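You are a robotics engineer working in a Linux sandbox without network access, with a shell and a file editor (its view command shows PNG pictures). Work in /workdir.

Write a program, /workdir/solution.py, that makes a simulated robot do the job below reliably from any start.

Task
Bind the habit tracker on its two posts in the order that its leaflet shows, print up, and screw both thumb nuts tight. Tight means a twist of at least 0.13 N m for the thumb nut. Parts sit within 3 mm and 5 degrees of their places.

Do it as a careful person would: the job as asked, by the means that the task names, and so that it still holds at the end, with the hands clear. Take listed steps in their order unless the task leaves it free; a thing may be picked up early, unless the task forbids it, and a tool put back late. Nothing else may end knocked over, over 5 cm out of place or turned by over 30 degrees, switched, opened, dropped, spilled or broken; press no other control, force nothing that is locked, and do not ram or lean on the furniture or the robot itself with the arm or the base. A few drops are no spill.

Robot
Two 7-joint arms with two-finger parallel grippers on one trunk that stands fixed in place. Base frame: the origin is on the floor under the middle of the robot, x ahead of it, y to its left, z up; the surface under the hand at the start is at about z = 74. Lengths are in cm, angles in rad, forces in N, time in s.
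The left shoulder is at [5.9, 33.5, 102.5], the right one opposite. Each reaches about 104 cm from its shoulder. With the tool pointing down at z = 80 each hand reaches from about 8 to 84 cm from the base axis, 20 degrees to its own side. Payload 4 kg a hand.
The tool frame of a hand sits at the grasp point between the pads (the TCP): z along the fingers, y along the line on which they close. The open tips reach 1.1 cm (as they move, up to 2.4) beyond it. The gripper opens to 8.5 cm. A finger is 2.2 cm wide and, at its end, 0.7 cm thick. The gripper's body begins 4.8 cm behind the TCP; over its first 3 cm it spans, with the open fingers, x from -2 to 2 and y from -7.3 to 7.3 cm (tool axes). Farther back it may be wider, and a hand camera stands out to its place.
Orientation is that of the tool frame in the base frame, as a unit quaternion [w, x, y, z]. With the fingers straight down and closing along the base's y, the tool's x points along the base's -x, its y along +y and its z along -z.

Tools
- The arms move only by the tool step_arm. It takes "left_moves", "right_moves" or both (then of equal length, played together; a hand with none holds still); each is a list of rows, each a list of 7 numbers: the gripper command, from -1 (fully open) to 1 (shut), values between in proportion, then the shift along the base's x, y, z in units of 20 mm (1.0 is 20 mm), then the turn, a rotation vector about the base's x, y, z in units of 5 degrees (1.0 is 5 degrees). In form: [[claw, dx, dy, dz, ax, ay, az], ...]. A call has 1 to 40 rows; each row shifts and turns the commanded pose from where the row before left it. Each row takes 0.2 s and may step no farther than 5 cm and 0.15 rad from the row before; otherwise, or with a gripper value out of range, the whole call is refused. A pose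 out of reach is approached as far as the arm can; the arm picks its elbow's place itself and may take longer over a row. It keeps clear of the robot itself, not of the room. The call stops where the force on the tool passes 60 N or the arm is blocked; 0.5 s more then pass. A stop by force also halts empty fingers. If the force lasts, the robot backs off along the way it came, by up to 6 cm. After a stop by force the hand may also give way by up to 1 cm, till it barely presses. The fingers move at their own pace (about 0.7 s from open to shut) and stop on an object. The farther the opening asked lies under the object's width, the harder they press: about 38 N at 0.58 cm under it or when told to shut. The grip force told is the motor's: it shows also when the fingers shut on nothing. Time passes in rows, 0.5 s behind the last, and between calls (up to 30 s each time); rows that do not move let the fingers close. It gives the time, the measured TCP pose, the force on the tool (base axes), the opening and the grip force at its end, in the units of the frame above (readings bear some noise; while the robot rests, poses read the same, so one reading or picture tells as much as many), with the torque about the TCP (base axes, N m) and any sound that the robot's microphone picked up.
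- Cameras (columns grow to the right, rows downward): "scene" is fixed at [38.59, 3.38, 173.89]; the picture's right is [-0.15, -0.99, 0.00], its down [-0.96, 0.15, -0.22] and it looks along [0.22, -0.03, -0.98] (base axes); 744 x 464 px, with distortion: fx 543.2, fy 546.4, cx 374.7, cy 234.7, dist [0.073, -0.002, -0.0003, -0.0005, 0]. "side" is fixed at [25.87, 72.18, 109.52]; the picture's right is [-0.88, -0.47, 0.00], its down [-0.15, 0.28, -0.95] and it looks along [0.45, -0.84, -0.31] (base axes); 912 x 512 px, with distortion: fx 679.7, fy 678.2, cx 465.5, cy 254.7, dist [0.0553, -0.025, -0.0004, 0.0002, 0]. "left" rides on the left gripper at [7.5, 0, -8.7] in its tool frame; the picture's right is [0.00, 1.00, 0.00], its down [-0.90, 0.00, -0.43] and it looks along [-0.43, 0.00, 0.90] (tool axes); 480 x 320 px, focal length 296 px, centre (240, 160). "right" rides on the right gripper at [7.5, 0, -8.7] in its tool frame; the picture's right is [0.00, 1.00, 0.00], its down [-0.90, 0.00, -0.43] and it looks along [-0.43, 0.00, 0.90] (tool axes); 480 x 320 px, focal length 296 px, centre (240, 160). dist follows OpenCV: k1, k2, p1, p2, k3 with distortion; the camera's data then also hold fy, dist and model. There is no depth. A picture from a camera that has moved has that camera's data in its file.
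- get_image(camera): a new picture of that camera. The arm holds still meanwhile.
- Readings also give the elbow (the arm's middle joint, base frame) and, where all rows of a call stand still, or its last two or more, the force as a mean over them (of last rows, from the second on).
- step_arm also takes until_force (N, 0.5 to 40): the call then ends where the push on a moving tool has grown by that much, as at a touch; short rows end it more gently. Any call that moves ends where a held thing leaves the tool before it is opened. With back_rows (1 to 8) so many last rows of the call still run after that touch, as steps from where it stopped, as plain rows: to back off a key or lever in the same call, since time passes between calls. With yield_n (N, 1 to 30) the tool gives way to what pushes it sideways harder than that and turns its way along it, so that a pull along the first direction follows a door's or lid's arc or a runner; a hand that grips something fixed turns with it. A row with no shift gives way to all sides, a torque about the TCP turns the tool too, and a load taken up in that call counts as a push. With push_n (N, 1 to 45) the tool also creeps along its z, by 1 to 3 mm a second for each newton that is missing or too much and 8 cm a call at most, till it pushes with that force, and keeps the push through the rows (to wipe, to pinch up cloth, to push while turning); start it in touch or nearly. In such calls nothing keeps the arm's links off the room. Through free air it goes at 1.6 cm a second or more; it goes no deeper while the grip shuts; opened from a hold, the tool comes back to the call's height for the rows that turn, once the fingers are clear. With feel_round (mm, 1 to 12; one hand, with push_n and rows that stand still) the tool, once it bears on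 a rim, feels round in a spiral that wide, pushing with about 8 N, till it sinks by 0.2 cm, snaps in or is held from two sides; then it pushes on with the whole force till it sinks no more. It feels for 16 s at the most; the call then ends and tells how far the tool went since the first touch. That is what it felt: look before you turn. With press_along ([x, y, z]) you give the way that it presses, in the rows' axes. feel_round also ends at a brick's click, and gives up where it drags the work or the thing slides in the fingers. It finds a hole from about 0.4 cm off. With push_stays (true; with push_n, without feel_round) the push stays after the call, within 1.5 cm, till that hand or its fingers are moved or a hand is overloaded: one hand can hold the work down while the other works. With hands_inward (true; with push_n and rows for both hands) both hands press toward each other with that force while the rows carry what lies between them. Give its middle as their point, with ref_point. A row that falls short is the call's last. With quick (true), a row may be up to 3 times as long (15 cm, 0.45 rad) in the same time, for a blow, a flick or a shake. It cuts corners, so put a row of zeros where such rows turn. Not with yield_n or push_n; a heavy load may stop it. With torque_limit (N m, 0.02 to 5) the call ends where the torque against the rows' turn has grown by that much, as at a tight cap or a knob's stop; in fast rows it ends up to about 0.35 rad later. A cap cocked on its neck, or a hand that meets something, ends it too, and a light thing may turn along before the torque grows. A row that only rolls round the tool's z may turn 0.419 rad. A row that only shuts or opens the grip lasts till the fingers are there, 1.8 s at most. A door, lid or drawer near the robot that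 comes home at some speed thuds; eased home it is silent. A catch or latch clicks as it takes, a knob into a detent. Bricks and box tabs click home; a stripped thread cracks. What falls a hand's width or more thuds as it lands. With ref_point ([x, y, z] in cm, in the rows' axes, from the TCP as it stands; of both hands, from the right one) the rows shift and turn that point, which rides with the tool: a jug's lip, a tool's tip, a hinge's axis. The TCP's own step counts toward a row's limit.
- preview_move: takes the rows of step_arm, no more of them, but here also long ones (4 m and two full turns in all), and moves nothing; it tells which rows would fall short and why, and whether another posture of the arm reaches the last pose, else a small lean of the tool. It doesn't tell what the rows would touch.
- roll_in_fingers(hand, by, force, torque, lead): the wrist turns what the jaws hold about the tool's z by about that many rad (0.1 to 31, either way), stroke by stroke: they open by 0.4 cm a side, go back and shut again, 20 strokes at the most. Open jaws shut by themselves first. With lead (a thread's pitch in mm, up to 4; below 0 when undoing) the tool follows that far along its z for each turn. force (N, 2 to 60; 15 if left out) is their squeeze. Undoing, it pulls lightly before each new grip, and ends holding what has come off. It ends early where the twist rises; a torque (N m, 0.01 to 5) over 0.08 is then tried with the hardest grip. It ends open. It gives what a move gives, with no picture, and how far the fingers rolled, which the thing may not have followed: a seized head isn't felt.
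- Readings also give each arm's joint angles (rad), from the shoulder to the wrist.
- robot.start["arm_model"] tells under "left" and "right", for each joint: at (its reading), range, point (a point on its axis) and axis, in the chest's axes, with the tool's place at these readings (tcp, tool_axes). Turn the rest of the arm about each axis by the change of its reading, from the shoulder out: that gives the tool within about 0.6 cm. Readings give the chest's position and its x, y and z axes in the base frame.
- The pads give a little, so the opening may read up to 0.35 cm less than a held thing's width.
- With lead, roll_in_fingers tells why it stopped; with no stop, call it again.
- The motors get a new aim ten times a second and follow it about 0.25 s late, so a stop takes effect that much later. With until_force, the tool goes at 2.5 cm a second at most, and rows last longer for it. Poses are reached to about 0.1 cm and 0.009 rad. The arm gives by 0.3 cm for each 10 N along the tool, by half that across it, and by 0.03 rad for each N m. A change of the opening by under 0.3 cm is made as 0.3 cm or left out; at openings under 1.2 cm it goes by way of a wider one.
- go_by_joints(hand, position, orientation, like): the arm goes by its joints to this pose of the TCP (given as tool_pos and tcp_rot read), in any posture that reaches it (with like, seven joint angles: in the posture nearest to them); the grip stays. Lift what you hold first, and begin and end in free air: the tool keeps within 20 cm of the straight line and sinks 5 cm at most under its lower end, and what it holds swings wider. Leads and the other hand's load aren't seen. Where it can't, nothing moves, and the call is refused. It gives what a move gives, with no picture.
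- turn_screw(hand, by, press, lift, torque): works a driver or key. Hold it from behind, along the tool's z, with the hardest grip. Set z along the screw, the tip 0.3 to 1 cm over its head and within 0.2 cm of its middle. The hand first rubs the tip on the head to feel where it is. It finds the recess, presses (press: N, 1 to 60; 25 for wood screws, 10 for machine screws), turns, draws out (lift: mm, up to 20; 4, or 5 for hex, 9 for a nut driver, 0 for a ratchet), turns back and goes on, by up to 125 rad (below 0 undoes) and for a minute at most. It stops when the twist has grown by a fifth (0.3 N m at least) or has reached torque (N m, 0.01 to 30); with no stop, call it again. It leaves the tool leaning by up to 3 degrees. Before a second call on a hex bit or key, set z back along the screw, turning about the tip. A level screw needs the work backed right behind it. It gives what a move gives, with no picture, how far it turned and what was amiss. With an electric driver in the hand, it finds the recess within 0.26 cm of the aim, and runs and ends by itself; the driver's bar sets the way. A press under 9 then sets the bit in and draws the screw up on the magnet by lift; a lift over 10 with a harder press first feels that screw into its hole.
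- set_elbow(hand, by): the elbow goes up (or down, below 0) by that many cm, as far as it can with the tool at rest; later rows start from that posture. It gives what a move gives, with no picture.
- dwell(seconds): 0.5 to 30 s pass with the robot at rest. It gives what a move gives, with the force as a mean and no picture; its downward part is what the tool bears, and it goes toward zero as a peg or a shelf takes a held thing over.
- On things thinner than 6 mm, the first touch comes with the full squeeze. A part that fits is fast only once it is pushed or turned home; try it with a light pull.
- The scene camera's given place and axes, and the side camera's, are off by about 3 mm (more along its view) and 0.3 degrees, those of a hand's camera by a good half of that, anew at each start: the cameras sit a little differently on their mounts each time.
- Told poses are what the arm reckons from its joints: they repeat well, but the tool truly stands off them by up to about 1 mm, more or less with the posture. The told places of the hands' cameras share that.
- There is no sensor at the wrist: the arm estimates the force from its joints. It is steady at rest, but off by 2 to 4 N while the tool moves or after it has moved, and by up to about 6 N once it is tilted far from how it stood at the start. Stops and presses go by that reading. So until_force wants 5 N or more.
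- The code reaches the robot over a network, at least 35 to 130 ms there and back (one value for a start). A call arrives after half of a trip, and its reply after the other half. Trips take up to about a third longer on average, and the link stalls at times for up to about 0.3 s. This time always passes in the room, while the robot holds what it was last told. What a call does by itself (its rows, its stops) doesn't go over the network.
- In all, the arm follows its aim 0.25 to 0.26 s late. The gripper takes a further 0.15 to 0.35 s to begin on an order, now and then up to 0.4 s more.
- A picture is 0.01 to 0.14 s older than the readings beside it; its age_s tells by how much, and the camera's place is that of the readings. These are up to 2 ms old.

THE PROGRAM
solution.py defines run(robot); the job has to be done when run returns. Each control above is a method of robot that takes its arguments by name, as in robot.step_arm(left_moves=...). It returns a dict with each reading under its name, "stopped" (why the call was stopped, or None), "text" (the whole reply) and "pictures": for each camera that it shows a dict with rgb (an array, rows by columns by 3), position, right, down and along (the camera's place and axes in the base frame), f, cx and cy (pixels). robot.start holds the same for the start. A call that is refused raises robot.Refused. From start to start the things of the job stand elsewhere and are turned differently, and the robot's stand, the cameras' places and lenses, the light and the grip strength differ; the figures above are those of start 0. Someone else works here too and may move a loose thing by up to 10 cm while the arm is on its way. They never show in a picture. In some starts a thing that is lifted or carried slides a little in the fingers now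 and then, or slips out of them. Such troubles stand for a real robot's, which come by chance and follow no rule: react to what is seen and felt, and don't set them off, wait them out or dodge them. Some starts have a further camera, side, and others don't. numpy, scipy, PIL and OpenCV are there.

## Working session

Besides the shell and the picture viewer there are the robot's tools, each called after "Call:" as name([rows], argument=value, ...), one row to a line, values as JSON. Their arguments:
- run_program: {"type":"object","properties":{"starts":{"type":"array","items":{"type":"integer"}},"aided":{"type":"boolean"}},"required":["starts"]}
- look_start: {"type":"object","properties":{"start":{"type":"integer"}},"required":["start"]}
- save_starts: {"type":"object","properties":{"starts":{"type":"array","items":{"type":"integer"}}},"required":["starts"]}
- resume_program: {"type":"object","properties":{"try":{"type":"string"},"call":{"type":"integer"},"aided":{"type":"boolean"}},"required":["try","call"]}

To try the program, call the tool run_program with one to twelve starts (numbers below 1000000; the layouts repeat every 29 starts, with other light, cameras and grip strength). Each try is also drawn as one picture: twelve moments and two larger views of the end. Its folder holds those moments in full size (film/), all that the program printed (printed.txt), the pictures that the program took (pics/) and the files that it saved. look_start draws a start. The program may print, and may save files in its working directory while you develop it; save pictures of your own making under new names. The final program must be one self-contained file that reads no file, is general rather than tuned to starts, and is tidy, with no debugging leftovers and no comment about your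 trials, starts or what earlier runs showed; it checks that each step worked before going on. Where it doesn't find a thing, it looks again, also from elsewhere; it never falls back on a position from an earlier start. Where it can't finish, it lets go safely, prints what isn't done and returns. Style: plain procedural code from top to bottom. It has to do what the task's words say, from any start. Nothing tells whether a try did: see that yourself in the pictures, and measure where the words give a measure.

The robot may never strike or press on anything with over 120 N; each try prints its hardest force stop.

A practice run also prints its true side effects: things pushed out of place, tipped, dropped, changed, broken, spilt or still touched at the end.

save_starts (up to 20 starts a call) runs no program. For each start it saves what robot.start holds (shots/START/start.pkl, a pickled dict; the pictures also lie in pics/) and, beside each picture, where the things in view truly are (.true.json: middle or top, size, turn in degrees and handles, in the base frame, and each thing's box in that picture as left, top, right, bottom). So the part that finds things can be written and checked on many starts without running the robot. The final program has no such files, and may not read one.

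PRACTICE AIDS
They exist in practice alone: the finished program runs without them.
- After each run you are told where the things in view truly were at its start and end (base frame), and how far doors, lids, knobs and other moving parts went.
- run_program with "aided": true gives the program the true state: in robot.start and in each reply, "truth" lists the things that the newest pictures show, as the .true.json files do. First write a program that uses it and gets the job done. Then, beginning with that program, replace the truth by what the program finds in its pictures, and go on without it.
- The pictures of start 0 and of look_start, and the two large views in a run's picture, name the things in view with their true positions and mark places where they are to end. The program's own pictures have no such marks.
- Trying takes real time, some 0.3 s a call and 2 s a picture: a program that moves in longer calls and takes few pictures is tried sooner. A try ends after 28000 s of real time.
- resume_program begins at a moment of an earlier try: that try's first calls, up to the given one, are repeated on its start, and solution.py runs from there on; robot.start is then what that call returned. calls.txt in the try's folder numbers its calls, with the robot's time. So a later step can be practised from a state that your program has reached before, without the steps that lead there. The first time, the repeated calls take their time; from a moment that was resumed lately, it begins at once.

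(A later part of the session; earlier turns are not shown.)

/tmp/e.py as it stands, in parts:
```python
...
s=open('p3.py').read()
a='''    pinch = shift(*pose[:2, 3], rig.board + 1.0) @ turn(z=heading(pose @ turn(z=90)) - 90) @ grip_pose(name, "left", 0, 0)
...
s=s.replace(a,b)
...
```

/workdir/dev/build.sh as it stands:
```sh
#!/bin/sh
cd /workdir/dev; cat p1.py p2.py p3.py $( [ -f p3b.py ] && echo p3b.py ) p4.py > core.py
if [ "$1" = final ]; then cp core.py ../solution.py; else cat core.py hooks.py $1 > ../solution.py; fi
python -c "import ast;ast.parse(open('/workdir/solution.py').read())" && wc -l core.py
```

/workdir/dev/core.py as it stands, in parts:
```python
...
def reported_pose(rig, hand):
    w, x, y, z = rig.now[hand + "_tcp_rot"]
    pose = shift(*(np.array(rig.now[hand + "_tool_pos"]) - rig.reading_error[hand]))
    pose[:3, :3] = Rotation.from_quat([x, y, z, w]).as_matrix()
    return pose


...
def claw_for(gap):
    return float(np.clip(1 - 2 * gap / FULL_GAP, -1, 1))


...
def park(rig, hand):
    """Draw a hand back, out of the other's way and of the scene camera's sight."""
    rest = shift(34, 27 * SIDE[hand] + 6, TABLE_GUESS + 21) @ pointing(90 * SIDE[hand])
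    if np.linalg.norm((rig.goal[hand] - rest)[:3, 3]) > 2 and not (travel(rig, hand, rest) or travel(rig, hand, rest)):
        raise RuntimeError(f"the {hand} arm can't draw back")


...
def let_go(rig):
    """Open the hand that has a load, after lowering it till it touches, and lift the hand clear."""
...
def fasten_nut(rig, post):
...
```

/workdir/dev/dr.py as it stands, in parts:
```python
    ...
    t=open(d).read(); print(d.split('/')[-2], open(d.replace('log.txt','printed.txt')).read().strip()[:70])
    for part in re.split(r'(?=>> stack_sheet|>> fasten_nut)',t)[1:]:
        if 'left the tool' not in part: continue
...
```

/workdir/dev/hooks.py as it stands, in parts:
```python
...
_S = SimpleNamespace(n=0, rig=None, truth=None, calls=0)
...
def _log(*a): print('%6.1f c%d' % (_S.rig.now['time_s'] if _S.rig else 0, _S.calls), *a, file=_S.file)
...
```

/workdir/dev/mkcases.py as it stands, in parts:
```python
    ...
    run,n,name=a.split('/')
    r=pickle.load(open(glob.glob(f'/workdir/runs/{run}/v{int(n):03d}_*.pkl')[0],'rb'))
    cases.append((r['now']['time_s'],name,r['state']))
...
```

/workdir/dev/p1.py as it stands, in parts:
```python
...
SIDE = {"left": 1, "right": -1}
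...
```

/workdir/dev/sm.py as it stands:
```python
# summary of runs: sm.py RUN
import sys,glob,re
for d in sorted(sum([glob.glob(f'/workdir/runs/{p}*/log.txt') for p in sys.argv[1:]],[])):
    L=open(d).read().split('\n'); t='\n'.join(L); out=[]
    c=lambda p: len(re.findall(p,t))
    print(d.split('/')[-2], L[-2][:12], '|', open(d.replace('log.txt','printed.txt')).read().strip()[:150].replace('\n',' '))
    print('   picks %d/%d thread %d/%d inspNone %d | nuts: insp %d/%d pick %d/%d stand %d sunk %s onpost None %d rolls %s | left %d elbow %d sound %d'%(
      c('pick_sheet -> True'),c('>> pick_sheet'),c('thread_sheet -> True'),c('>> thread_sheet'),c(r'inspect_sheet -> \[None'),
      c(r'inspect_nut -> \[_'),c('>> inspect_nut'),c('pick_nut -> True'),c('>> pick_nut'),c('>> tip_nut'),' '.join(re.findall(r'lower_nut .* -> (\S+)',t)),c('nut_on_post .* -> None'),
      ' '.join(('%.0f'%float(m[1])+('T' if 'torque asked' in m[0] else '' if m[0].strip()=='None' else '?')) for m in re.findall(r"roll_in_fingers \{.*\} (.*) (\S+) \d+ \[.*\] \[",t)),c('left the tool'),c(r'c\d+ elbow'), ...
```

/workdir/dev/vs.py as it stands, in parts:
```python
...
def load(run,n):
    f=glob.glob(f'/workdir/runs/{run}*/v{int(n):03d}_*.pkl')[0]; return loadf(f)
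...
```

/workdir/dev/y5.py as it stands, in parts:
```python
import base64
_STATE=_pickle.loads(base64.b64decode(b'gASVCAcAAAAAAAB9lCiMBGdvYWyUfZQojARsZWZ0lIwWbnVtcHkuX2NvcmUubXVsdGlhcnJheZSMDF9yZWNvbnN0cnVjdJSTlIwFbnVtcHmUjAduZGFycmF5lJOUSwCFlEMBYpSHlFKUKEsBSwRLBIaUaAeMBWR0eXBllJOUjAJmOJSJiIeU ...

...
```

View /workdir/dev/m.png

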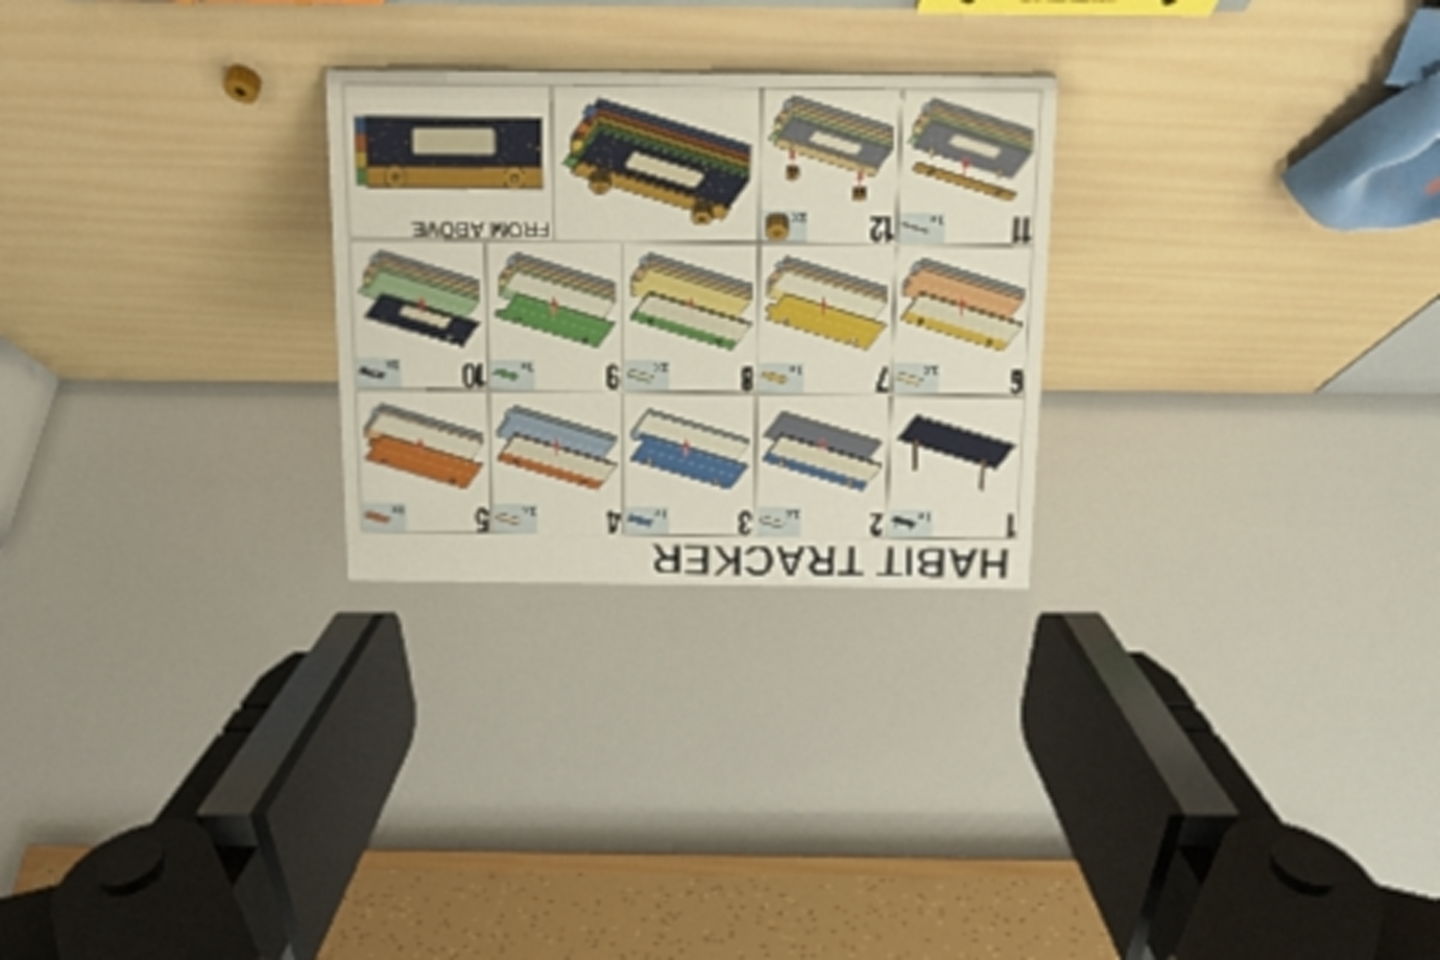

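Call:
run_program(starts=[4007,4008,4009,4010,4011,4012,4013,4014,4015,4016], aided=false)

```text
start 4007: the program ran to its end; ended at 903 s after 354 calls; force stops 0; side effects: none; picture: runs/043_start4007/film.png
truly, at the start (base frame, cm): blue page block middle [62.8, 18.6, 75.9], turned -90.0 degrees; blue tab card middle [54.0, -23.8, 75.7], turned -90.0 degrees; orange page block middle [45.2, 18.6, 75.9], turned -90.0 degrees; orange tab card middle [71.6, -23.8, 75.7], turned -90.0 degrees; yellow page block middle [71.6, 18.6, 75.9], turned -90.0 degrees; yellow tab card middle [45.2, -23.8, 75.7], turned -90.0 degrees; green page block middle [54.0, 18.6, 75.9], turned -90.0 degrees; green tab card middle [62.8, -23.8, 75.7], turned -90.0 degrees; starry front cover middle [45.9, -2.4, 75.7], turned -90.0 degrees; spine bar middle [53.4, -2.4, 75.7], turned -90.0 degrees; thumb nut middle [66.7, 8.5, 75.4], turned 138.0 degrees; thumb nut middle [74.7, -2.5, 75.4], turned 151.0 degrees; binding project board middle [58.4, -2.4, 74.8], turned -90.0 degrees; tracker back cover middle [62.9, -2.4, 77.3], turned -90.0 degrees; binding leaflet middle [91.7, -3.2, 87.3], turned -86.0 degrees
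truly, at the end (base frame, cm): blue page block middle [62.9, -2.3, 75.4], turned -90.0 degrees; blue tab card middle [62.9, -2.8, 75.8], turned -90.0 degrees; orange page block middle [62.9, -2.4, 76.2], turned -90.0 degrees; orange tab card middle [62.9, -2.7, 76.6], turned -91.0 degrees; yellow page block middle [62.9, -2.4, 77.0], turned -89.0 degrees; yellow tab card middle [62.9, -2.7, 77.4], turned -91.0 degrees; green page block middle [62.9, -2.4, 77.8], turned -90.0 degrees; green tab card middle [62.9, -2.7, 78.2], turned -90.0 degrees; starry front cover middle [62.8, -2.2, 78.4], turned -91.0 degrees; spine bar middle [64.9, -2.3, 78.7], turned -91.0 degrees; thumb nut middle [64.9, -7.3, 79.5], turned -167.0 degrees; thumb nut middle [64.9, 2.7, 79.5], turned 133.0 degrees; binding project board middle [58.4, -2.4, 74.8], turned -90.0 degrees; tracker back cover middle [62.9, -2.3, 77.3], turned -90.0 degrees
The habit tracker is bound and both thumb nuts are tight.

start 4008: the program ran to its end; ended at 888 s after 365 calls; force stops 0; side effects: none; picture: runs/043_start4008/film.png
truly, at the start (base frame, cm): blue page block middle [67.8, 18.6, 75.9], turned -90.0 degrees; blue tab card middle [59.0, -23.8, 75.7], turned -90.0 degrees; orange page block middle [50.2, 18.6, 75.9], turned -90.0 degrees; orange tab card middle [76.6, -23.8, 75.7], turned -90.0 degrees; yellow page block middle [76.6, 18.6, 75.9], turned -90.0 degrees; yellow tab card middle [50.2, -23.8, 75.7], turned -90.0 degrees; green page block middle [59.0, 18.6, 75.9], turned -90.0 degrees; green tab card middle [67.8, -23.8, 75.7], turned -90.0 degrees; starry front cover middle [50.9, -2.4, 75.7], turned -90.0 degrees; spine bar middle [58.4, -2.4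, 75.7], turned -90.0 degrees; thumb nut middle [73.6, 3.2, 75.4], turned -80.0 degrees; thumb nut middle [79.4, 2.9, 75.4], turned -52.0 degrees; binding project board middle [63.4, -2.4, 74.8], turned -90.0 degrees; tracker back cover middle [67.9, -2.4, 77.3], turned -90.0 degrees
truly, at the end (base frame, cm): blue page block middle [68.0, -2.4, 75.4], turned -91.0 degrees; blue tab card middle [67.9, -2.7, 75.8], turned -90.0 degrees; orange page block middle [68.0, -2.4, 76.2], turned -90.0 degrees; orange tab card middle [68.0, -2.7, 76.6], turned -91.0 degrees; yellow page block middle [68.0, -2.4, 77.0], turned -90.0 degrees; yellow tab card middle [67.9, -2.7, 77.4], turned -90.0 degrees; green page block middle [68.0, -2.4, 77.8], turned -90.0 degrees; green tab card middle [68.0, -2.8, 78.2], turned -90.0 degrees; starry front cover middle [68.0, -2.2, 78.4], turned -91.0 degrees; spine bar middle [70.0, -2.3, 78.7], turned -90.0 degrees; thumb nut middle [70.0, -7.3, 79.5], turned -89.0 degrees; thumb nut middle [70.0, 2.7, 79.5], turned -2.0 degrees; binding project board middle [63.4, -2.4, 74.8], turned -90.0 degrees; tracker back cover middle [68.0, -2.3, 77.3], turned -90.0 degrees
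The habit tracker is bound and both thumb nuts are tight.

start 4009: the program ran to its end; ended at 901 s after 370 calls; force stops 0; side effects: none; picture: runs/043_start4009/film.png
truly, at the start (base frame, cm): blue page block middle [62.8, 18.6, 75.9], turned -90.0 degrees; blue tab card middle [54.0, -23.8, 75.7], turned -90.0 degrees; orange page block middle [45.2, 18.6, 75.9], turned -90.0 degrees; orange tab card middle [71.6, -23.8, 75.7], turned -90.0 degrees; yellow page block middle [71.6, 18.6, 75.9], turned -90.0 degrees; yellow tab card middle [45.2, -23.8, 75.7], turned -90.0 degrees; green page block middle [54.0, 18.6, 75.9], turned -90.0 degrees; green tab card middle [62.8, -23.8, 75.7], turned -90.0 degrees; starry front cover middle [45.9, -2.4, 75.7], turned -90.0 degrees; spine bar middle [53.4, -2.4, 75.7], turned -90.0 degrees; thumb nut middle [57.0, 4.1, 75.4], turned -95.0 degrees; thumb nut middle [73.5, 3.1, 75.4], turned 73.0 degrees; binding project board middle [58.4, -2.4, 74.8], turned -90.0 degrees; tracker back cover middle [62.9, -2.4, 77.3], turned -90.0 degrees; binding leaflet middle [88.5, -10.6, 87.3], turned -91.0 degrees
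truly, at the end (base frame, cm): blue page block middle [62.9, -2.4, 75.4], turned -89.0 degrees; blue tab card middle [62.9, -2.8, 75.8], turned -90.0 degrees; orange page block middle [62.9, -2.2, 76.2], turned -91.0 degrees; orange tab card middle [62.9, -2.7, 76.6], turned -91.0 degrees; yellow page block middle [62.9, -2.4, 77.0], turned -90.0 degrees; yellow tab card middle [62.9, -2.8, 77.4], turned -90.0 degrees; green page block middle [62.9, -2.5, 77.8], turned -90.0 degrees; green tab card middle [62.9, -2.8, 78.2], turned -90.0 degrees; starry front cover middle [62.9, -2.3, 78.4], turned -90.0 degrees; spine bar middle [65.0, -2.4, 78.7], turned -90.0 degrees; thumb nut middle [64.9, -7.4, 79.5], turned -99.0 degrees; thumb nut middle [64.9, 2.6, 79.5], turned 67.0 degrees; binding project board middle [58.4, -2.4, 74.8], turned -90.0 degrees; tracker back cover middle [62.9, -2.4, 77.3], turned -90.0 degrees
The habit tracker is bound and both thumb nuts are tight.

start 4010: the program ran to its end; ended at 908 s after 371 calls; force stops 0; side effects: none; picture: runs/043_start4010/film.png
truly, at the start (base frame, cm): blue page block middle [62.8, 13.6, 75.9], turned -90.0 degrees; blue tab card middle [54.0, -28.8, 75.7], turned -90.0 degrees; orange page block middle [45.2, 13.6, 75.9], turned -90.0 degrees; orange tab card middle [71.6, -28.8, 75.7], turned -90.0 degrees; yellow page block middle [71.6, 13.6, 75.9], turned -90.0 degrees; yellow tab card middle [45.2, -28.8, 75.7], turned -90.0 degrees; green page block middle [54.0, 13.6, 75.9], turned -90.0 degrees; green tab card middle [62.8, -28.8, 75.7], turned -90.0 degrees; starry front cover middle [45.9, -7.4, 75.7], turned -90.0 degrees; spine bar middle [53.4, -7.4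, 75.7], turned -90.0 degrees; thumb nut middle [73.4, 3.2, 75.4], turned 161.0 degrees; thumb nut middle [75.1, -5.7, 75.4], turned -77.0 degrees; binding project board middle [58.4, -7.4, 74.8], turned -90.0 degrees; tracker back cover middle [62.9, -7.4, 77.3], turned -90.0 degrees; binding leaflet middle [90.0, -0.1, 87.3], turned -86.0 degrees
truly, at the end (base frame, cm): blue page block middle [62.9, -7.4, 75.4], turned -90.0 degrees; blue tab card middle [62.9, -7.7, 75.8], turned -91.0 degrees; orange page block middle [62.9, -7.4, 76.2], turned -90.0 degrees; orange tab card middle [62.8, -7.7, 76.6], turned -91.0 degrees; yellow page block middle [63.0, -7.4, 77.0], turned -90.0 degrees; yellow tab card middle [62.9, -7.8, 77.4], turned -92.0 degrees; green page block middle [62.9, -7.4, 77.8], turned -91.0 degrees; green tab card middle [62.8, -7.7, 78.2], turned -91.0 degrees; starry front cover middle [62.9, -7.3, 78.4], turned -91.0 degrees; spine bar middle [64.9, -7.3, 78.7], turned -91.0 degrees; thumb nut middle [64.9, -2.4, 79.5], turned 151.0 degrees; thumb nut middle [64.9, -12.4, 79.5], turned -112.0 degrees; binding project board middle [58.4, -7.4, 74.8], turned -90.0 degrees; tracker back cover middle [62.9, -7.3, 77.3], turned -90.0 degrees
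The habit tracker is bound and both thumb nuts are tight.

start 4011: the program ran to its end; ended at 903 s after 370 calls; force stops 0; side effects: none; picture: runs/043_start4011/film.png
truly, at the start (base frame, cm): blue page block middle [62.8, 18.6, 75.9], turned -90.0 degrees; blue tab card middle [54.0, -23.8, 75.7], turned -90.0 degrees; orange page block middle [45.2, 18.6, 75.9], turned -90.0 degrees; orange tab card middle [71.6, -23.8, 75.7], turned -90.0 degrees; yellow page block middle [71.6, 18.6, 75.9], turned -90.0 degrees; yellow tab card middle [45.2, -23.8, 75.7], turned -90.0 degrees; green page block middle [54.0, 18.6, 75.9], turned -90.0 degrees; green tab card middle [62.8, -23.8, 75.7], turned -90.0 degrees; starry front cover middle [45.9, -2.4, 75.7], turned -90.0 degrees; spine bar middle [53.4, -2.4, 75.7], turned -90.0 degrees; thumb nut middle [72.4, 5.3, 75.4], turned 22.0 degrees; thumb nut middle [74.5, -12.0, 75.4], turned -43.0 degrees; binding project board middle [58.4, -2.4, 74.8], turned -90.0 degrees; tracker back cover middle [62.9, -2.4, 77.3], turned -90.0 degrees
truly, at the end (base frame, cm): blue page block middle [62.8, -2.5, 75.4], turned -91.0 degrees; blue tab card middle [62.9, -2.8, 75.8], turned -91.0 degrees; orange page block middle [62.9, -2.5, 76.2], turned -90.0 degrees; orange tab card middle [62.9, -2.7, 76.6], turned -91.0 degrees; yellow page block middle [63.0, -2.4, 77.0], turned -90.0 degrees; yellow tab card middle [62.9, -2.7, 77.4], turned -90.0 degrees; green page block middle [62.9, -2.3, 77.8], turned -90.0 degrees; green tab card middle [62.8, -2.7, 78.2], turned -91.0 degrees; starry front cover middle [62.8, -2.2, 78.4], turned -91.0 degrees; spine bar middle [64.9, -2.3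, 78.7], turned -91.0 degrees; thumb nut middle [64.9, -7.4, 79.5], turned 43.0 degrees; thumb nut middle [64.9, 2.6, 79.5], turned -119.0 degrees; binding project board middle [58.4, -2.4, 74.8], turned -90.0 degrees; tracker back cover middle [62.9, -2.4, 77.3], turned -90.0 degrees
The habit tracker is bound and both thumb nuts are tight.

start 4012: the program ran to its end; ended at 863 s after 360 calls; force stops 0; side effects: none; picture: runs/043_start4012/film.png
truly, at the start (base frame, cm): blue page block middle [67.8, 18.6, 75.9], turned -90.0 degrees; blue tab card middle [59.0, -23.8, 75.7], turned -90.0 degrees; orange page block middle [50.2, 18.6, 75.9], turned -90.0 degrees; orange tab card middle [76.6, -23.8, 75.7], turned -90.0 degrees; yellow page block middle [76.6, 18.6, 75.9], turned -90.0 degrees; yellow tab card middle [50.2, -23.8, 75.7], turned -90.0 degrees; green page block middle [59.0, 18.6, 75.9], turned -90.0 degrees; green tab card middle [67.8, -23.8, 75.7], turned -90.0 degrees; starry front cover middle [50.9, -2.4, 75.7], turned -90.0 degrees; spine bar middle [58.4, -2.4, 75.7], turned -90.0 degrees; thumb nut middle [67.5, 8.4, 75.4], turned 119.0 degrees; thumb nut middle [75.7, -10.3, 75.4], turned 40.0 degrees; binding project board middle [63.4, -2.4, 74.8], turned -90.0 degrees; tracker back cover middle [67.9, -2.4, 77.3], turned -90.0 degrees
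truly, at the end (base frame, cm): blue page block middle [67.9, -2.5, 75.4], turned -91.0 degrees; blue tab card middle [67.8, -2.8, 75.8], turned -91.0 degrees; orange page block middle [67.8, -2.3, 76.2], turned -90.0 degrees; orange tab card middle [67.9, -2.8, 76.6], turned -91.0 degrees; yellow page block middle [67.8, -2.5, 77.0], turned -91.0 degrees; yellow tab card middle [67.8, -2.8, 77.4], turned -90.0 degrees; green page block middle [67.8, -2.5, 77.8], turned -91.0 degrees; green tab card middle [67.9, -2.7, 78.2], turned -91.0 degrees; starry front cover middle [67.9, -2.4, 78.4], turned -91.0 degrees; spine bar middle [70.0, -2.3, 78.7], turned -91.0 degrees; thumb nut middle [69.9, 2.6, 79.5], turned -175.0 degrees; thumb nut middle [69.9, -7.4, 79.5], turned -55.0 degrees; binding project board middle [63.4, -2.4, 74.8], turned -90.0 degrees; tracker back cover middle [67.9, -2.4, 77.3], turned -90.0 degrees
The habit tracker is bound and both thumb nuts are tight.

start 4013: the program ran to its end; ended at 865 s after 360 calls; force stops 0; side effects: none; picture: runs/043_start4013/film.png
truly, at the start (base frame, cm): blue page block middle [67.8, 18.6, 75.9], turned -90.0 degrees; blue tab card middle [59.0, -23.8, 75.7], turned -90.0 degrees; orange page block middle [50.2, 18.6, 75.9], turned -90.0 degrees; orange tab card middle [76.6, -23.8, 75.7], turned -90.0 degrees; yellow page block middle [76.6, 18.6, 75.9], turned -90.0 degrees; yellow tab card middle [50.2, -23.8, 75.7], turned -90.0 degrees; green page block middle [59.0, 18.6, 75.9], turned -90.0 degrees; green tab card middle [67.8, -23.8, 75.7], turned -90.0 degrees; starry front cover middle [50.9, -2.4, 75.7], turned -90.0 degrees; spine bar middle [58.4, -2.4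, 75.7], turned -90.0 degrees; thumb nut middle [77.6, 6.0, 75.4], turned 100.0 degrees; thumb nut middle [75.0, -6.6, 75.4], turned -64.0 degrees; binding project board middle [63.4, -2.4, 74.8], turned -90.0 degrees; tracker back cover middle [67.9, -2.4, 77.3], turned -90.0 degrees
truly, at the end (base frame, cm): blue page block middle [67.9, -2.5, 75.4], turned -90.0 degrees; blue tab card middle [67.9, -2.8, 75.8], turned -90.0 degrees; orange page block middle [67.8, -2.3, 76.2], turned -90.0 degrees; orange tab card middle [67.9, -2.8, 76.6], turned -90.0 degrees; yellow page block middle [67.9, -2.5, 77.0], turned -91.0 degrees; yellow tab card middle [67.9, -2.8, 77.4], turned -90.0 degrees; green page block middle [67.9, -2.5, 77.8], turned -91.0 degrees; green tab card middle [67.9, -2.8, 78.2], turned -90.0 degrees; starry front cover middle [67.8, -2.4, 78.4], turned -90.0 degrees; spine bar middle [69.9, -2.3, 78.7], turned -91.0 degrees; thumb nut middle [69.9, 2.6, 79.5], turned 124.0 degrees; thumb nut middle [69.9, -7.4, 79.5], turned -74.0 degrees; binding project board middle [63.4, -2.4, 74.8], turned -90.0 degrees; tracker back cover middle [67.9, -2.4, 77.3], turned -90.0 degrees
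The habit tracker is bound and both thumb nuts are tight.

start 4014: the program ran to its end; ended at 896 s after 379 calls; force stops 0; side effects: none; picture: runs/043_start4014/film.png
truly, at the start (base frame, cm): blue page block middle [67.8, 13.6, 75.9], turned -90.0 degrees; blue tab card middle [59.0, -28.8, 75.7], turned -90.0 degrees; orange page block middle [50.2, 13.6, 75.9], turned -90.0 degrees; orange tab card middle [76.6, -28.8, 75.7], turned -90.0 degrees; yellow page block middle [76.6, 13.6, 75.9], turned -90.0 degrees; yellow tab card middle [50.2, -28.8, 75.7], turned -90.0 degrees; green page block middle [59.0, 13.6, 75.9], turned -90.0 degrees; green tab card middle [67.8, -28.8, 75.7], turned -90.0 degrees; starry front cover middle [50.9, -7.4, 75.7], turned -90.0 degrees; spine bar middle [58.4, -7.4, 75.7], turned -90.0 degrees; thumb nut middle [75.2, 3.2, 75.4], turned -95.0 degrees; thumb nut middle [74.6, -16.2, 75.4], turned -17.0 degrees; binding project board middle [63.4, -7.4, 74.8], turned -90.0 degrees; tracker back cover middle [67.9, -7.4, 77.3], turned -90.0 degrees
truly, at the end (base frame, cm): blue page block middle [67.9, -7.3, 75.4], turned -90.0 degrees; blue tab card middle [67.8, -7.8, 75.8], turned -90.0 degrees; orange page block middle [67.8, -7.3, 76.2], turned -90.0 degrees; orange tab card middle [67.8, -7.9, 76.6], turned -90.0 degrees; yellow page block middle [67.8, -7.4, 77.0], turned -90.0 degrees; yellow tab card middle [67.8, -7.8, 77.4], turned -90.0 degrees; green page block middle [67.8, -7.5, 77.8], turned -90.0 degrees; green tab card middle [67.9, -7.9, 78.2], turned -90.0 degrees; starry front cover middle [68.0, -7.4, 78.4], turned -90.0 degrees; spine bar middle [69.9, -7.3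, 78.7], turned -90.0 degrees; thumb nut middle [69.9, -12.4, 79.5], turned -57.0 degrees; thumb nut middle [69.9, -2.4, 79.5], turned -26.0 degrees; binding project board middle [63.4, -7.4, 74.8], turned -90.0 degrees; tracker back cover middle [67.9, -7.4, 77.3], turned -90.0 degrees
The habit tracker is bound and both thumb nuts are tight.

start 4015: the program ran to its end; ended at 864 s after 356 calls; force stops 0; side effects: none; picture: runs/043_start4015/film.png
truly, at the start (base frame, cm): blue page block middle [67.8, 18.6, 75.9], turned -90.0 degrees; blue tab card middle [59.0, -23.8, 75.7], turned -90.0 degrees; orange page block middle [50.2, 18.6, 75.9], turned -90.0 degrees; orange tab card middle [76.6, -23.8, 75.7], turned -90.0 degrees; yellow page block middle [76.6, 18.6, 75.9], turned -90.0 degrees; yellow tab card middle [50.2, -23.8, 75.7], turned -90.0 degrees; green page block middle [59.0, 18.6, 75.9], turned -90.0 degrees; green tab card middle [67.8, -23.8, 75.7], turned -90.0 degrees; starry front cover middle [50.9, -2.4, 75.7], turned -90.0 degrees; spine bar middle [58.4, -2.4, 75.7], turned -90.0 degrees; thumb nut middle [75.1, -4.6, 75.4], turned -40.0 degrees; thumb nut middle [92.3, -27.8, 74.6], turned 177.0 degrees; binding project board middle [63.4, -2.4, 74.8], turned -90.0 degrees; tracker back cover middle [67.9, -2.4, 77.3], turned -90.0 degrees
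truly, at the end (base frame, cm): blue page block middle [67.9, -2.5, 75.4], turned -91.0 degrees; blue tab card middle [67.9, -2.8, 75.8], turned -90.0 degrees; orange page block middle [67.9, -2.5, 76.2], turned -91.0 degrees; orange tab card middle [67.9, -2.8, 76.6], turned -91.0 degrees; yellow page block middle [67.8, -2.5, 77.0], turned -90.0 degrees; yellow tab card middle [67.8, -2.8, 77.4], turned -91.0 degrees; green page block middle [67.9, -2.5, 77.8], turned -91.0 degrees; green tab card middle [67.9, -2.8, 78.2], turned -91.0 degrees; starry front cover middle [67.9, -2.3, 78.4], turned -90.0 degrees; spine bar middle [70.0, -2.4, 78.7], turned -90.0 degrees; thumb nut middle [69.9, -7.4, 79.5], turned -42.0 degrees; thumb nut middle [69.9, 2.6, 79.5], turned 173.0 degrees; binding project board middle [63.4, -2.4, 74.8], turned -90.0 degrees; tracker back cover middle [67.9, -2.4, 77.3], turned -90.0 degrees
The habit tracker is bound and both thumb nuts are tight.

start 4016: the program ran to its end; ended at 868 s after 352 calls; force stops 0; side effects: none; picture: runs/043_start4016/film.png
truly, at the start (base frame, cm): blue page block middle [67.8, 18.6, 75.9], turned -90.0 degrees; blue tab card middle [59.0, -23.8, 75.7], turned -90.0 degrees; orange page block middle [50.2, 18.6, 75.9], turned -90.0 degrees; orange tab card middle [76.6, -23.8, 75.7], turned -90.0 degrees; yellow page block middle [76.6, 18.6, 75.9], turned -90.0 degrees; yellow tab card middle [50.2, -23.8, 75.7], turned -90.0 degrees; green page block middle [59.0, 18.6, 75.9], turned -90.0 degrees; green tab card middle [67.8, -23.8, 75.7], turned -90.0 degrees; starry front cover middle [50.9, -2.4, 75.7], turned -90.0 degrees; spine bar middle [58.4, -2.4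, 75.7], turned -90.0 degrees; thumb nut middle [62.5, -1.9, 75.4], turned 108.0 degrees; thumb nut middle [74.8, -5.4, 75.4], turned -117.0 degrees; binding project board middle [63.4, -2.4, 74.8], turned -90.0 degrees; tracker back cover middle [67.9, -2.4, 77.3], turned -90.0 degrees
truly, at the end (base frame, cm): blue page block middle [67.9, -2.5, 75.4], turned -90.0 degrees; blue tab card middle [67.9, -2.7, 75.8], turned -90.0 degrees; orange page block middle [67.9, -2.4, 76.2], turned -89.0 degrees; orange tab card middle [67.9, -2.7, 76.6], turned -90.0 degrees; yellow page block middle [67.9, -2.4, 77.0], turned -90.0 degrees; yellow tab card middle [67.9, -2.8, 77.4], turned -90.0 degrees; green page block middle [68.0, -2.3, 77.8], turned -90.0 degrees; green tab card middle [67.9, -2.7, 78.2], turned -90.0 degrees; starry front cover middle [68.0, -2.5, 78.4], turned -90.0 degrees; spine bar middle [70.0, -2.3, 78.7], turned -90.0 degrees; thumb nut middle [69.9, 2.6, 79.5], turned 113.0 degrees; thumb nut middle [69.9, -7.4, 79.5], turned -125.0 degrees; binding project board middle [63.4, -2.4, 74.8], turned -90.0 degrees; tracker back cover middle [67.9, -2.4, 77.3], turned -90.0 degrees
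The habit tracker is bound and both thumb nuts are tight.
```

```bash
cd /workdir/dev; python sm.py 043; grep -h "left the tool\|!! sound" /workdir/runs/043*/log.txt | cut -c1-250
```

```text
043_start4007  903.0 c354  | The habit tracker is bound and both thumb nuts are tight.
   picks 10/10 thread 10/10 inspNone 0 | nuts: insp 2/2 pick 2/2 stand 0 sunk 0.46 0.44 onpost None 0 rolls 17 16 5T 17 16 4T | left 0 elbow 3 sound 0
043_start4008  887.9 c365  | The habit tracker is bound and both thumb nuts are tight.
   picks 10/10 thread 10/10 inspNone 0 | nuts: insp 3/4 pick 2/3 stand 0 sunk 0.48 0.52 onpost None 0 rolls 17 16 6T 17 16 5T | left 0 elbow 2 sound 0
043_start4009  901.2 c370  | The habit tracker is bound and both thumb nuts are tight.
   picks 11/11 thread 10/11 inspNone 0 | nuts: insp 2/2 pick 2/2 stand 0 sunk 0.49 0.51 onpost None 0 rolls 17 16 6T 17 16 5T | left 1 elbow 1 sound 0
043_start4010  908.2 c371  | The habit tracker is bound and both thumb nuts are tight.
   picks 11/11 thread 10/11 inspNone 0 | nuts: insp 2/2 pick 2/2 stand 0 sunk 0.44 0.46 onpost None 0 rolls 17 16 5T 17 16 5T | left 1 elbow 3 sound 0
043_start4011  903.2 c370  | The habit tracker is bound and both thumb nuts are tight.
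   picks 10/10 thread 10/10 inspNone 0 | nuts: insp 3/4 pick 2/3 stand 0 sunk 0.47 0.48 onpost None 0 rolls 17 16 6T 17 16 5T | left 0 elbow 3 sound 0
043_start4012  862.5 c360  | The habit tracker is bound and both thumb nuts are tight.
   picks 10/10 thread 10/10 inspNone 0 | nuts: insp 3/4 pick 2/3 stand 0 sunk 0.50 0.46 onpost None 0 rolls 17 16 5T 17 16 5T | left 0 elbow 1 sound 0
043_start4013  864.8 c360  | The habit tracker is bound and both thumb nuts are tight.
   picks 10/10 thread 10/10 inspNone 0 | nuts: insp 3/3 pick 2/3 stand 0 sunk 0.48 0.51 onpost None 0 rolls 17 16 6T 17 16 5T | left 1 elbow 1 sound 0
043_start4014  896.2 c379  | The habit tracker is bound and both thumb nuts are tight.
   picks 11/11 thread 10/11 inspNone 0 | nuts: insp 2/2 pick 2/2 stand 0 sunk 0.41 0.49 onpost None 0 rolls 17 16 5T 17 16 5T | left 1 elbow 3 sound 0
043_start4015  864.3 c356  | The habit tracker is bound and both thumb nuts are tight.
   picks 10/10 thread 10/10 inspNone 0 | nuts: insp 2/2 pick 2/2 stand 0 sunk 0.42 0.48 onpost None 0 rolls 17 16 5T 17 16 5T | left 0 elbow 2 sound 0
043_start4016  868.1 c352  | The habit tracker is bound and both thumb nuts are tight.
   picks 10/10 thread 10/10 inspNone 0 | nuts: insp 2/2 pick 2/2 stand 0 sunk 0.45 0.49 onpost None 0 rolls 17 16 5T 17 16 5T | left 0 elbow 3 sound 0
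 173.6 c119 !! move right to (63.01 -2.08 82.98 h89.6 t0.3) at (62.98 -2.09 82.95 h89.9 t0.6) row 8 (right hand): the held thing left the tool [2.3, 1.2, 0.8] gap 4.68 elbow [34.11, -10.59, 124.31]
 152.2 c100 !! move left to (62.76 -7.84 83.37 h-89.7 t1.2) at (53.12 3.73 83.18 h-90.2 t0.6) row 5 (left hand): the held thing left the tool [0.7, 0.0, 0.2] gap 5.02 elbow [24.6, 5.09, 127.89]
 378.8 c266 !! move right to (74.47 -6.55 79.48 h-0.0 t15.0) at (74.47 -6.61 79.43 h0.4 t14.9) row 2 (right hand): the held thing left the tool [-1.1, 0.3, 0.1] gap 0.0 elbow [36.21, -7.81, 117.38]
 180.1 c121 !! move right to (68.09 -6.97 82.99 h89.7 t0.2) at (68.75 -8.20 83.10 h89.6 t0.3) row 8 (right hand): the held thing left the tool [0.2, -0.7, -0.4] gap 4.89 elbow [38.58, -14.51, 121.59]
```

```bash
cd /workdir/dev; for s in 4008 4011 4013; do echo == $s; grep -B9 -A14 "pick_nut -> False" /workdir/runs/043_start$s/log.txt | cut -c1-170; done
```

```text
== 4008
 622.6 c307    measure_upright_nut [79.28, 2.81, 75.16] 1.60 -> [(79.36 2.88 75.16 h0.0 t0.0) 0.89]
 622.6 c307    meeting_point [[79.28, 2.81, 75.16] [79.36, 2.88, 75.16]] -> [[79.32, 2.84, 75.42] 0.00]
 622.6 c307    inspect_nut -> [_ (79.32 2.84 75.42 h0.0 t0.0)]
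 622.6 c307    plan_nut 1 _ -> [left (78.75 3.17 77.81 h-30.0 t25.0) (-0.65 0.00 2.39 h-0.0 t25.0)]
 622.6 c307 >> pick_nut left (79.32 2.84 75.42 h0.0 t0.0) (78.75 3.17 77.81 h-30.0 t25.0)
 626.3 c309    grip left 2.80 -> 2.76
 626.3 c310    look 76 left (78.74 3.15 83.98 h-29.7 t24.8) []
 626.3 c310    measure_upright_nut [79.32, 2.84, 75.42] 0.80 -> [(79.31 2.83 75.42 h0.0 t0.0) 0.87]
 632.9 c313    grip left 0.00 -> 0.00
 632.9 c313    pick_nut -> False
 634.2 c314    grip left 2.80 -> 2.80
 637.4 c316    grip left 8.50 -> 8.52
 637.4 c316 >> inspect_nut [79.32, 2.84, 75.42]
 639.5 c318    look 77 left (78.49 8.65 84.04 h-44.8 t15.1) []
 639.5 c318    measure_upright_nut [79.32, 2.84, 75.42] 3.00 -> [(77.10 1.65 75.42 h0.0 t0.0) 0.18]
 639.5 c318    measure_lying_nut [79.32, 2.84, 75.42] 3.00 -> [(79.32 2.84 75.42 h0.0 t0.0) 0.00]
 639.5 c318    inspect_nut -> [None None]
 643.9 c320    look 78 scene  []
 643.9 c320 >> inspect_nut [72.03, 9.79, 75.16]
 648.7 c322    look 79 left (75.55 14.60 83.62 h-90.4 t14.9) []
 648.7 c322    measure_upright_nut [72.03, 9.79, 75.16] 3.00 -> [(72.49 9.99 75.16 h0.0 t0.0) 0.87]
 650.1 c324    look 80 left (68.60 14.58 83.66 h-90.4 t14.9) []
 650.1 c324    measure_upright_nut [72.49, 9.99, 75.16] 1.60 -> [(72.58 9.98 75.16 h0.0 t0.0) 0.94]
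 650.1 c324    meeting_point [[72.49, 9.99, 75.16] [72.58, 9.98, 75.16]] -> [[72.53, 9.98, 75.38] 0.01]
== 4011
 635.7 c311    measure_upright_nut [74.51, -11.93, 75.14] 1.60 -> [(74.42 -11.89 75.14 h0.0 t0.0) 0.88]
 635.7 c311    meeting_point [[74.51, -11.93, 75.14] [74.42, -11.89, 75.14]] -> [[74.47, -11.91, 75.38] 0.00]
 635.7 c311    inspect_nut -> [_ (74.47 -11.91 75.38 h0.0 t0.0)]
 635.7 c311    plan_nut 1 _ -> [right (74.10 -12.01 77.73 h15.0 t15.0) (-0.38 -0.00 2.35 h0.0 t15.0)]
 635.7 c311 >> pick_nut right (74.47 -11.91 75.38 h0.0 t0.0) (74.10 -12.01 77.73 h15.0 t15.0)
 639.8 c313    grip right 2.80 -> 2.85
 639.8 c314    look 76 right (74.10 -11.98 84.03 h14.8 t15.3) []
 639.8 c314    measure_upright_nut [74.47, -11.91, 75.38] 0.80 -> [(74.45 -11.92 75.38 h0.0 t0.0) 0.88]
 646.6 c317    grip right 0.00 -> 0.00
 646.6 c317    pick_nut -> False
 647.8 c318    grip right 2.80 -> 2.81
 651.0 c320    grip right 8.50 -> 8.51
 651.0 c320 >> inspect_nut [74.47, -11.91, 75.38]
 653.1 c322    look 77 right (69.39 -14.89 83.91 h67.7 t14.9) []
 653.1 c322    measure_upright_nut [74.47, -11.91, 75.38] 3.00 -> [(75.36 -12.45 75.38 h0.0 t0.0) 0.07]
 653.1 c322    measure_lying_nut [74.47, -11.91, 75.38] 3.00 -> [(74.47 -11.91 75.38 h0.0 t0.0) 0.00]
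 653.1 c322    inspect_nut -> [None None]
 656.5 c324    look 78 scene  []
 656.5 c324 >> inspect_nut [69.44, -16.44, 75.14]
 659.8 c326    look 79 right (65.99 -18.88 84.51 h89.8 t0.8) []
 659.8 c326    measure_upright_nut [69.44, -16.44, 75.14] 3.00 -> [(69.55 -15.86 75.14 h0.0 t0.0) 0.88]
 661.3 c328    look 80 right (72.97 -18.84 84.48 h89.8 t0.7) []
 661.3 c328    measure_upright_nut [69.55, -15.86, 75.14] 1.60 -> [(69.49 -15.89 75.14 h0.0 t0.0) 0.88]
 661.3 c328    meeting_point [[69.55, -15.86, 75.14] [69.49, -15.89, 75.14]] -> [[69.52, -15.83, 75.31] 0.01]
== 4013
 367.0 c259    meeting_point [[74.86, -6.48, 75.14] [74.85, -6.52, 75.14]] -> [[74.85, -6.5, 75.13] 0.02]
 367.0 c259    inspect_nut -> [_ (74.85 -6.50 75.13 h0.0 t0.0)]
 367.0 c259    plan_nut 0 _ -> [right (74.47 -6.50 77.48 h-0.0 t15.0) (-0.38 -0.00 2.35 h0.0 t15.0)]
 367.0 c259 >> pick_nut right (74.85 -6.50 75.13 h0.0 t0.0) (74.47 -6.50 77.48 h-0.0 t15.0)
 371.2 c261    grip right 2.80 -> 2.75
 371.2 c262    look 65 right (74.46 -6.49 83.63 h-0.3 t15.2) []
 371.2 c262    measure_upright_nut [74.85, -6.5, 75.13] 0.80 -> [(74.85 -6.55 75.13 h0.0 t0.0) 0.84]
 377.6 c265    grip right 0.00 -> 1.80
 378.8 c266 !! move right to (74.47 -6.55 79.48 h-0.0 t15.0) at (74.47 -6.61 79.43 h0.4 t14.9) row 2 (right hand): the held thing left the tool [-1.1, 0.3, 0.1] gap 0.0 e
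 378.8 c266    pick_nut -> False
 380.0 c267    grip right 2.80 -> 2.81
 382.7 c269    grip right 8.50 -> 8.53
 382.7 c269 >> inspect_nut [74.85, -6.5, 75.13]
 385.1 c271    look 66 right (69.76 -9.48 83.69 h67.4 t15.3) []
 385.1 c271    measure_upright_nut [74.85, -6.5, 75.13] 3.00 -> [(74.90 -6.51 75.13 h0.0 t0.0) 0.92]
 386.5 c273    look 67 right (76.15 -12.24 83.66 h67.3 t15.1) []
 386.5 c273    measure_upright_nut [74.9, -6.51, 75.13] 1.60 -> [(74.80 -6.50 75.13 h0.0 t0.0) 0.89]
 386.5 c273    meeting_point [[74.9, -6.51, 75.13] [74.8, -6.5, 75.13]] -> [[74.85, -6.5, 75.37] 0.01]
 386.5 c273    inspect_nut -> [_ (74.85 -6.50 75.37 h0.0 t0.0)]
 386.5 c273    plan_nut 0 _ -> [right (74.46 -6.50 77.72 h-0.0 t15.0) (-0.38 -0.00 2.35 h0.0 t15.0)]
 386.5 c273 >> pick_nut right (74.85 -6.50 75.37 h0.0 t0.0) (74.46 -6.50 77.72 h-0.0 t15.0)
 390.6 c275    grip right 2.80 -> 2.84
 390.6 c276    look 68 right (74.54 -6.49 83.90 h0.1 t15.2) []
 390.6 c276    measure_upright_nut [74.85, -6.5, 75.37] 0.80 -> [(74.89 -6.48 75.37 h0.0 t0.0) 0.85]
```

```bash
cd /workdir/dev; cat > mknut.py <<'E'
# mknut.py RUNDIR ... -> test file that runs the nut phase with drops, from the moment the spine is stacked; prints call numbers on stderr
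import sys,glob,pickle,base64,re
cases=[]
for run in sys.argv[1:]:
    t=open(f'/workdir/runs/{run}/log.txt').read()
    t=t[:t.index('>> fasten_nut')]
    c,n=re.findall(r'c(\d+) +look (\d+)',t)[-1]
    r=pickle.load(open(glob.glob(f'/workdir/runs/{run}/v{int(n):03d}_*.pkl')[0],'rb'))
    cases.append((r['now']['time_s'],r['state'])); print(run,'call',c,r['now']['time_s'],file=sys.stderr)
print('import base64\n_CASES=_pickle.loads(base64.b64decode(%r))'%base64.b64encode(pickle.dumps(cases)))
print('''
_I = SimpleNamespace(arm=False, rng=None, left=0)
_seat = seat_nut
def seat_nut(rig, hand, post, hold):
    _I.arm = _I.left > 0; _I.left -= 1; _I.skip = _I.rng.choice([0, 1, 1, 1, 2])
    try: return _seat(rig, hand, post, hold)
    finally: _I.arm = False
class _RI:
    def __init__(s, r): s._r = r
    def __getattr__(s, n):
        x = getattr(s._r, n)
        if n != 'step_arm': return x
        def g(**k):
            key = [a for a in k if a.endswith('_moves')][0]; rows = k[key]
            if _I.arm and len(k) == 1 and np.linalg.norm(np.sum(rows, 0)[1:4]) > 0.3:
                _I.skip -= 1
                if _I.skip < 0:
                    _I.arm = False
                    i = int(_I.rng.uniform(0.15, 1.1) * len(rows)); c = claw_for(_S.rig.load[1] + 1.6)
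                    rows = rows + [[rows[0][0], 0, 0, 0, 0, 0, 0]] * 4
                    r = dict(x(**{key: rows[:i] + [[c] + list(w[1:]) for w in rows[i:i + 3]]}))
                    r['stopped'] = 'DROP the held thing left the tool'; _log('   DROP', i, len(rows) - 4)
                    return r
            return x(**k)
        return g
def _test(robot):
    t, st = min(_CASES, key=lambda c: abs(c[0] - robot.start['time_s']))
    rig = SimpleNamespace(**st); rig.robot = _RI(robot); rig.now = robot.start; _S.rig = rig; rig.stacked = 3.8
    _I.rng = np.random.default_rng(int(t * 10) + SEED)
    for hand in SIDE: rig.goal[hand] = reported_pose(rig, hand)
    try:
        for post in (0, 1):
            _I.left = 2
            fasten_nut(rig, post); print('fastened', post)
    except RuntimeError as e: print('FAILED', e)
    let_go(rig)
    for hand in SIDE: park(rig, hand)
SEED = 0
''')
E
python mknut.py 042_start4001 042_start4003 042_start4006 043_start4010 043_start4012 043_start4014 > z1.py; ./build.sh z1.py; head -3 /workdir/runs/042_start4001/calls.txt; sed -n 255,262p /workdir/runs/042_start4001/calls.txt | cut -c1-100
```

```text
1659 core.py
1 1.4 s go_by_joints
2 2.8 s go_by_joints
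3 4.1 s go_by_joints
255 372.2 s step_arm
256 372.2 s get_image
257 376.0 s step_arm
258 376.1 s get_image
259 377.4 s step_arm
260 377.5 s get_image
261 379.7 s step_arm
262 381.3 s step_arm042_start4001 call 254 368.6
042_start4003 call 251 377.7
042_start4006 call 256 375.0
043_start4010 call 274 410.2
043_start4012 call 250 352.2
043_start4014 call 278 395.2
```

Call:
resume_program(try="042_start4001", call=254, aided=true)

```text
start 4001: the program ran to its end; ended at 977 s after 301 calls; force stops 0; side effects: none; picture: runs/044_start4001/film.png
truly, at the start (base frame, cm): blue page block middle [67.8, 18.6, 75.9], turned -90.0 degrees; blue tab card middle [59.0, -23.8, 75.7], turned -90.0 degrees; orange page block middle [50.2, 18.6, 75.9], turned -90.0 degrees; orange tab card middle [76.6, -23.8, 75.7], turned -90.0 degrees; yellow page block middle [76.6, 18.6, 75.9], turned -90.0 degrees; yellow tab card middle [50.2, -23.8, 75.7], turned -90.0 degrees; green page block middle [59.0, 18.6, 75.9], turned -90.0 degrees; green tab card middle [67.8, -23.8, 75.7], turned -90.0 degrees; starry front cover middle [50.9, -2.4, 75.7], turned -90.0 degrees; spine bar middle [58.4, -2.4, 75.7], turned -90.0 degrees; thumb nut middle [75.8, -3.6, 75.4], turned 143.0 degrees; thumb nut middle [78.9, 5.7, 75.4], turned -126.0 degrees; binding project board middle [63.4, -2.4, 74.8], turned -90.0 degrees; tracker back cover middle [67.9, -2.4, 77.3], turned -90.0 degrees
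truly, at the end (base frame, cm): blue page block middle [67.8, -2.4, 75.4], turned -90.0 degrees; blue tab card middle [67.8, -2.8, 75.8], turned -90.0 degrees; orange page block middle [67.8, -2.5, 76.2], turned -90.0 degrees; orange tab card middle [67.9, -2.8, 76.6], turned -90.0 degrees; yellow page block middle [67.9, -2.5, 77.0], turned -90.0 degrees; yellow tab card middle [67.8, -2.7, 77.4], turned -90.0 degrees; green page block middle [67.7, -2.4, 77.8], turned -90.0 degrees; green tab card middle [67.8, -2.9, 78.2], turned -90.0 degrees; starry front cover middle [67.7, -2.4, 78.4], turned -90.0 degrees; spine bar middle [69.9, -2.4, 78.7], turned -90.0 degrees; thumb nut middle [71.7, -5.5, 75.4], turned 142.0 degrees; thumb nut middle [69.8, -7.4, 79.5], turned 169.0 degrees; binding project board middle [63.4, -2.4, 74.8], turned -90.0 degrees; tracker back cover middle [67.8, -2.4, 77.3], turned -90.0 degrees
fastened 0
FAILED a thumb nut would not go onto its post
```

Call:
resume_program(try="042_start4003", call=251, aided=true)

```text
start 4003: the program ran to its end; ended at 1138 s after 243 calls; force stops 0; side effects: none; picture: runs/045_start4003/film.png
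truly, at the start (base frame, cm): blue page block middle [67.8, 18.6, 75.9], turned -90.0 degrees; blue tab card middle [59.0, -23.8, 75.7], turned -90.0 degrees; orange page block middle [50.2, 18.6, 75.9], turned -90.0 degrees; orange tab card middle [76.6, -23.8, 75.7], turned -90.0 degrees; yellow page block middle [76.6, 18.6, 75.9], turned -90.0 degrees; yellow tab card middle [50.2, -23.8, 75.7], turned -90.0 degrees; green page block middle [59.0, 18.6, 75.9], turned -90.0 degrees; green tab card middle [67.8, -23.8, 75.7], turned -90.0 degrees; starry front cover middle [50.9, -2.4, 75.7], turned -90.0 degrees; spine bar middle [58.4, -2.4, 75.7], turned -90.0 degrees; thumb nut middle [62.2, 0.0, 75.4], turned 72.0 degrees; thumb nut middle [73.0, -12.3, 75.4], turned 23.0 degrees; binding project board middle [63.4, -2.4, 74.8], turned -90.0 degrees; tracker back cover middle [67.9, -2.4, 77.3], turned -90.0 degrees
truly, at the end (base frame, cm): blue page block middle [67.9, -2.4, 75.4], turned -90.0 degrees; blue tab card middle [67.9, -2.8, 75.8], turned -90.0 degrees; orange page block middle [67.9, -2.5, 76.2], turned -91.0 degrees; orange tab card middle [67.9, -2.8, 76.6], turned -90.0 degrees; yellow page block middle [67.9, -2.4, 77.0], turned -90.0 degrees; yellow tab card middle [67.9, -2.8, 77.4], turned -91.0 degrees; green page block middle [67.9, -2.4, 77.8], turned -90.0 degrees; green tab card middle [68.0, -2.8, 78.2], turned -91.0 degrees; starry front cover middle [67.9, -2.3, 78.4], turned -90.0 degrees; spine bar middle [70.0, -2.3, 78.7], turned -90.0 degrees; thumb nut middle [69.9, -7.4, 79.5], turned 139.0 degrees; thumb nut middle [69.9, 2.6, 79.5], turned -179.0 degrees; binding project board middle [63.4, -2.4, 74.8], turned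 -90.0 degrees; tracker back cover middle [67.9, -2.4, 77.3], turned -90.0 degrees
fastened 0
fastened 1
```

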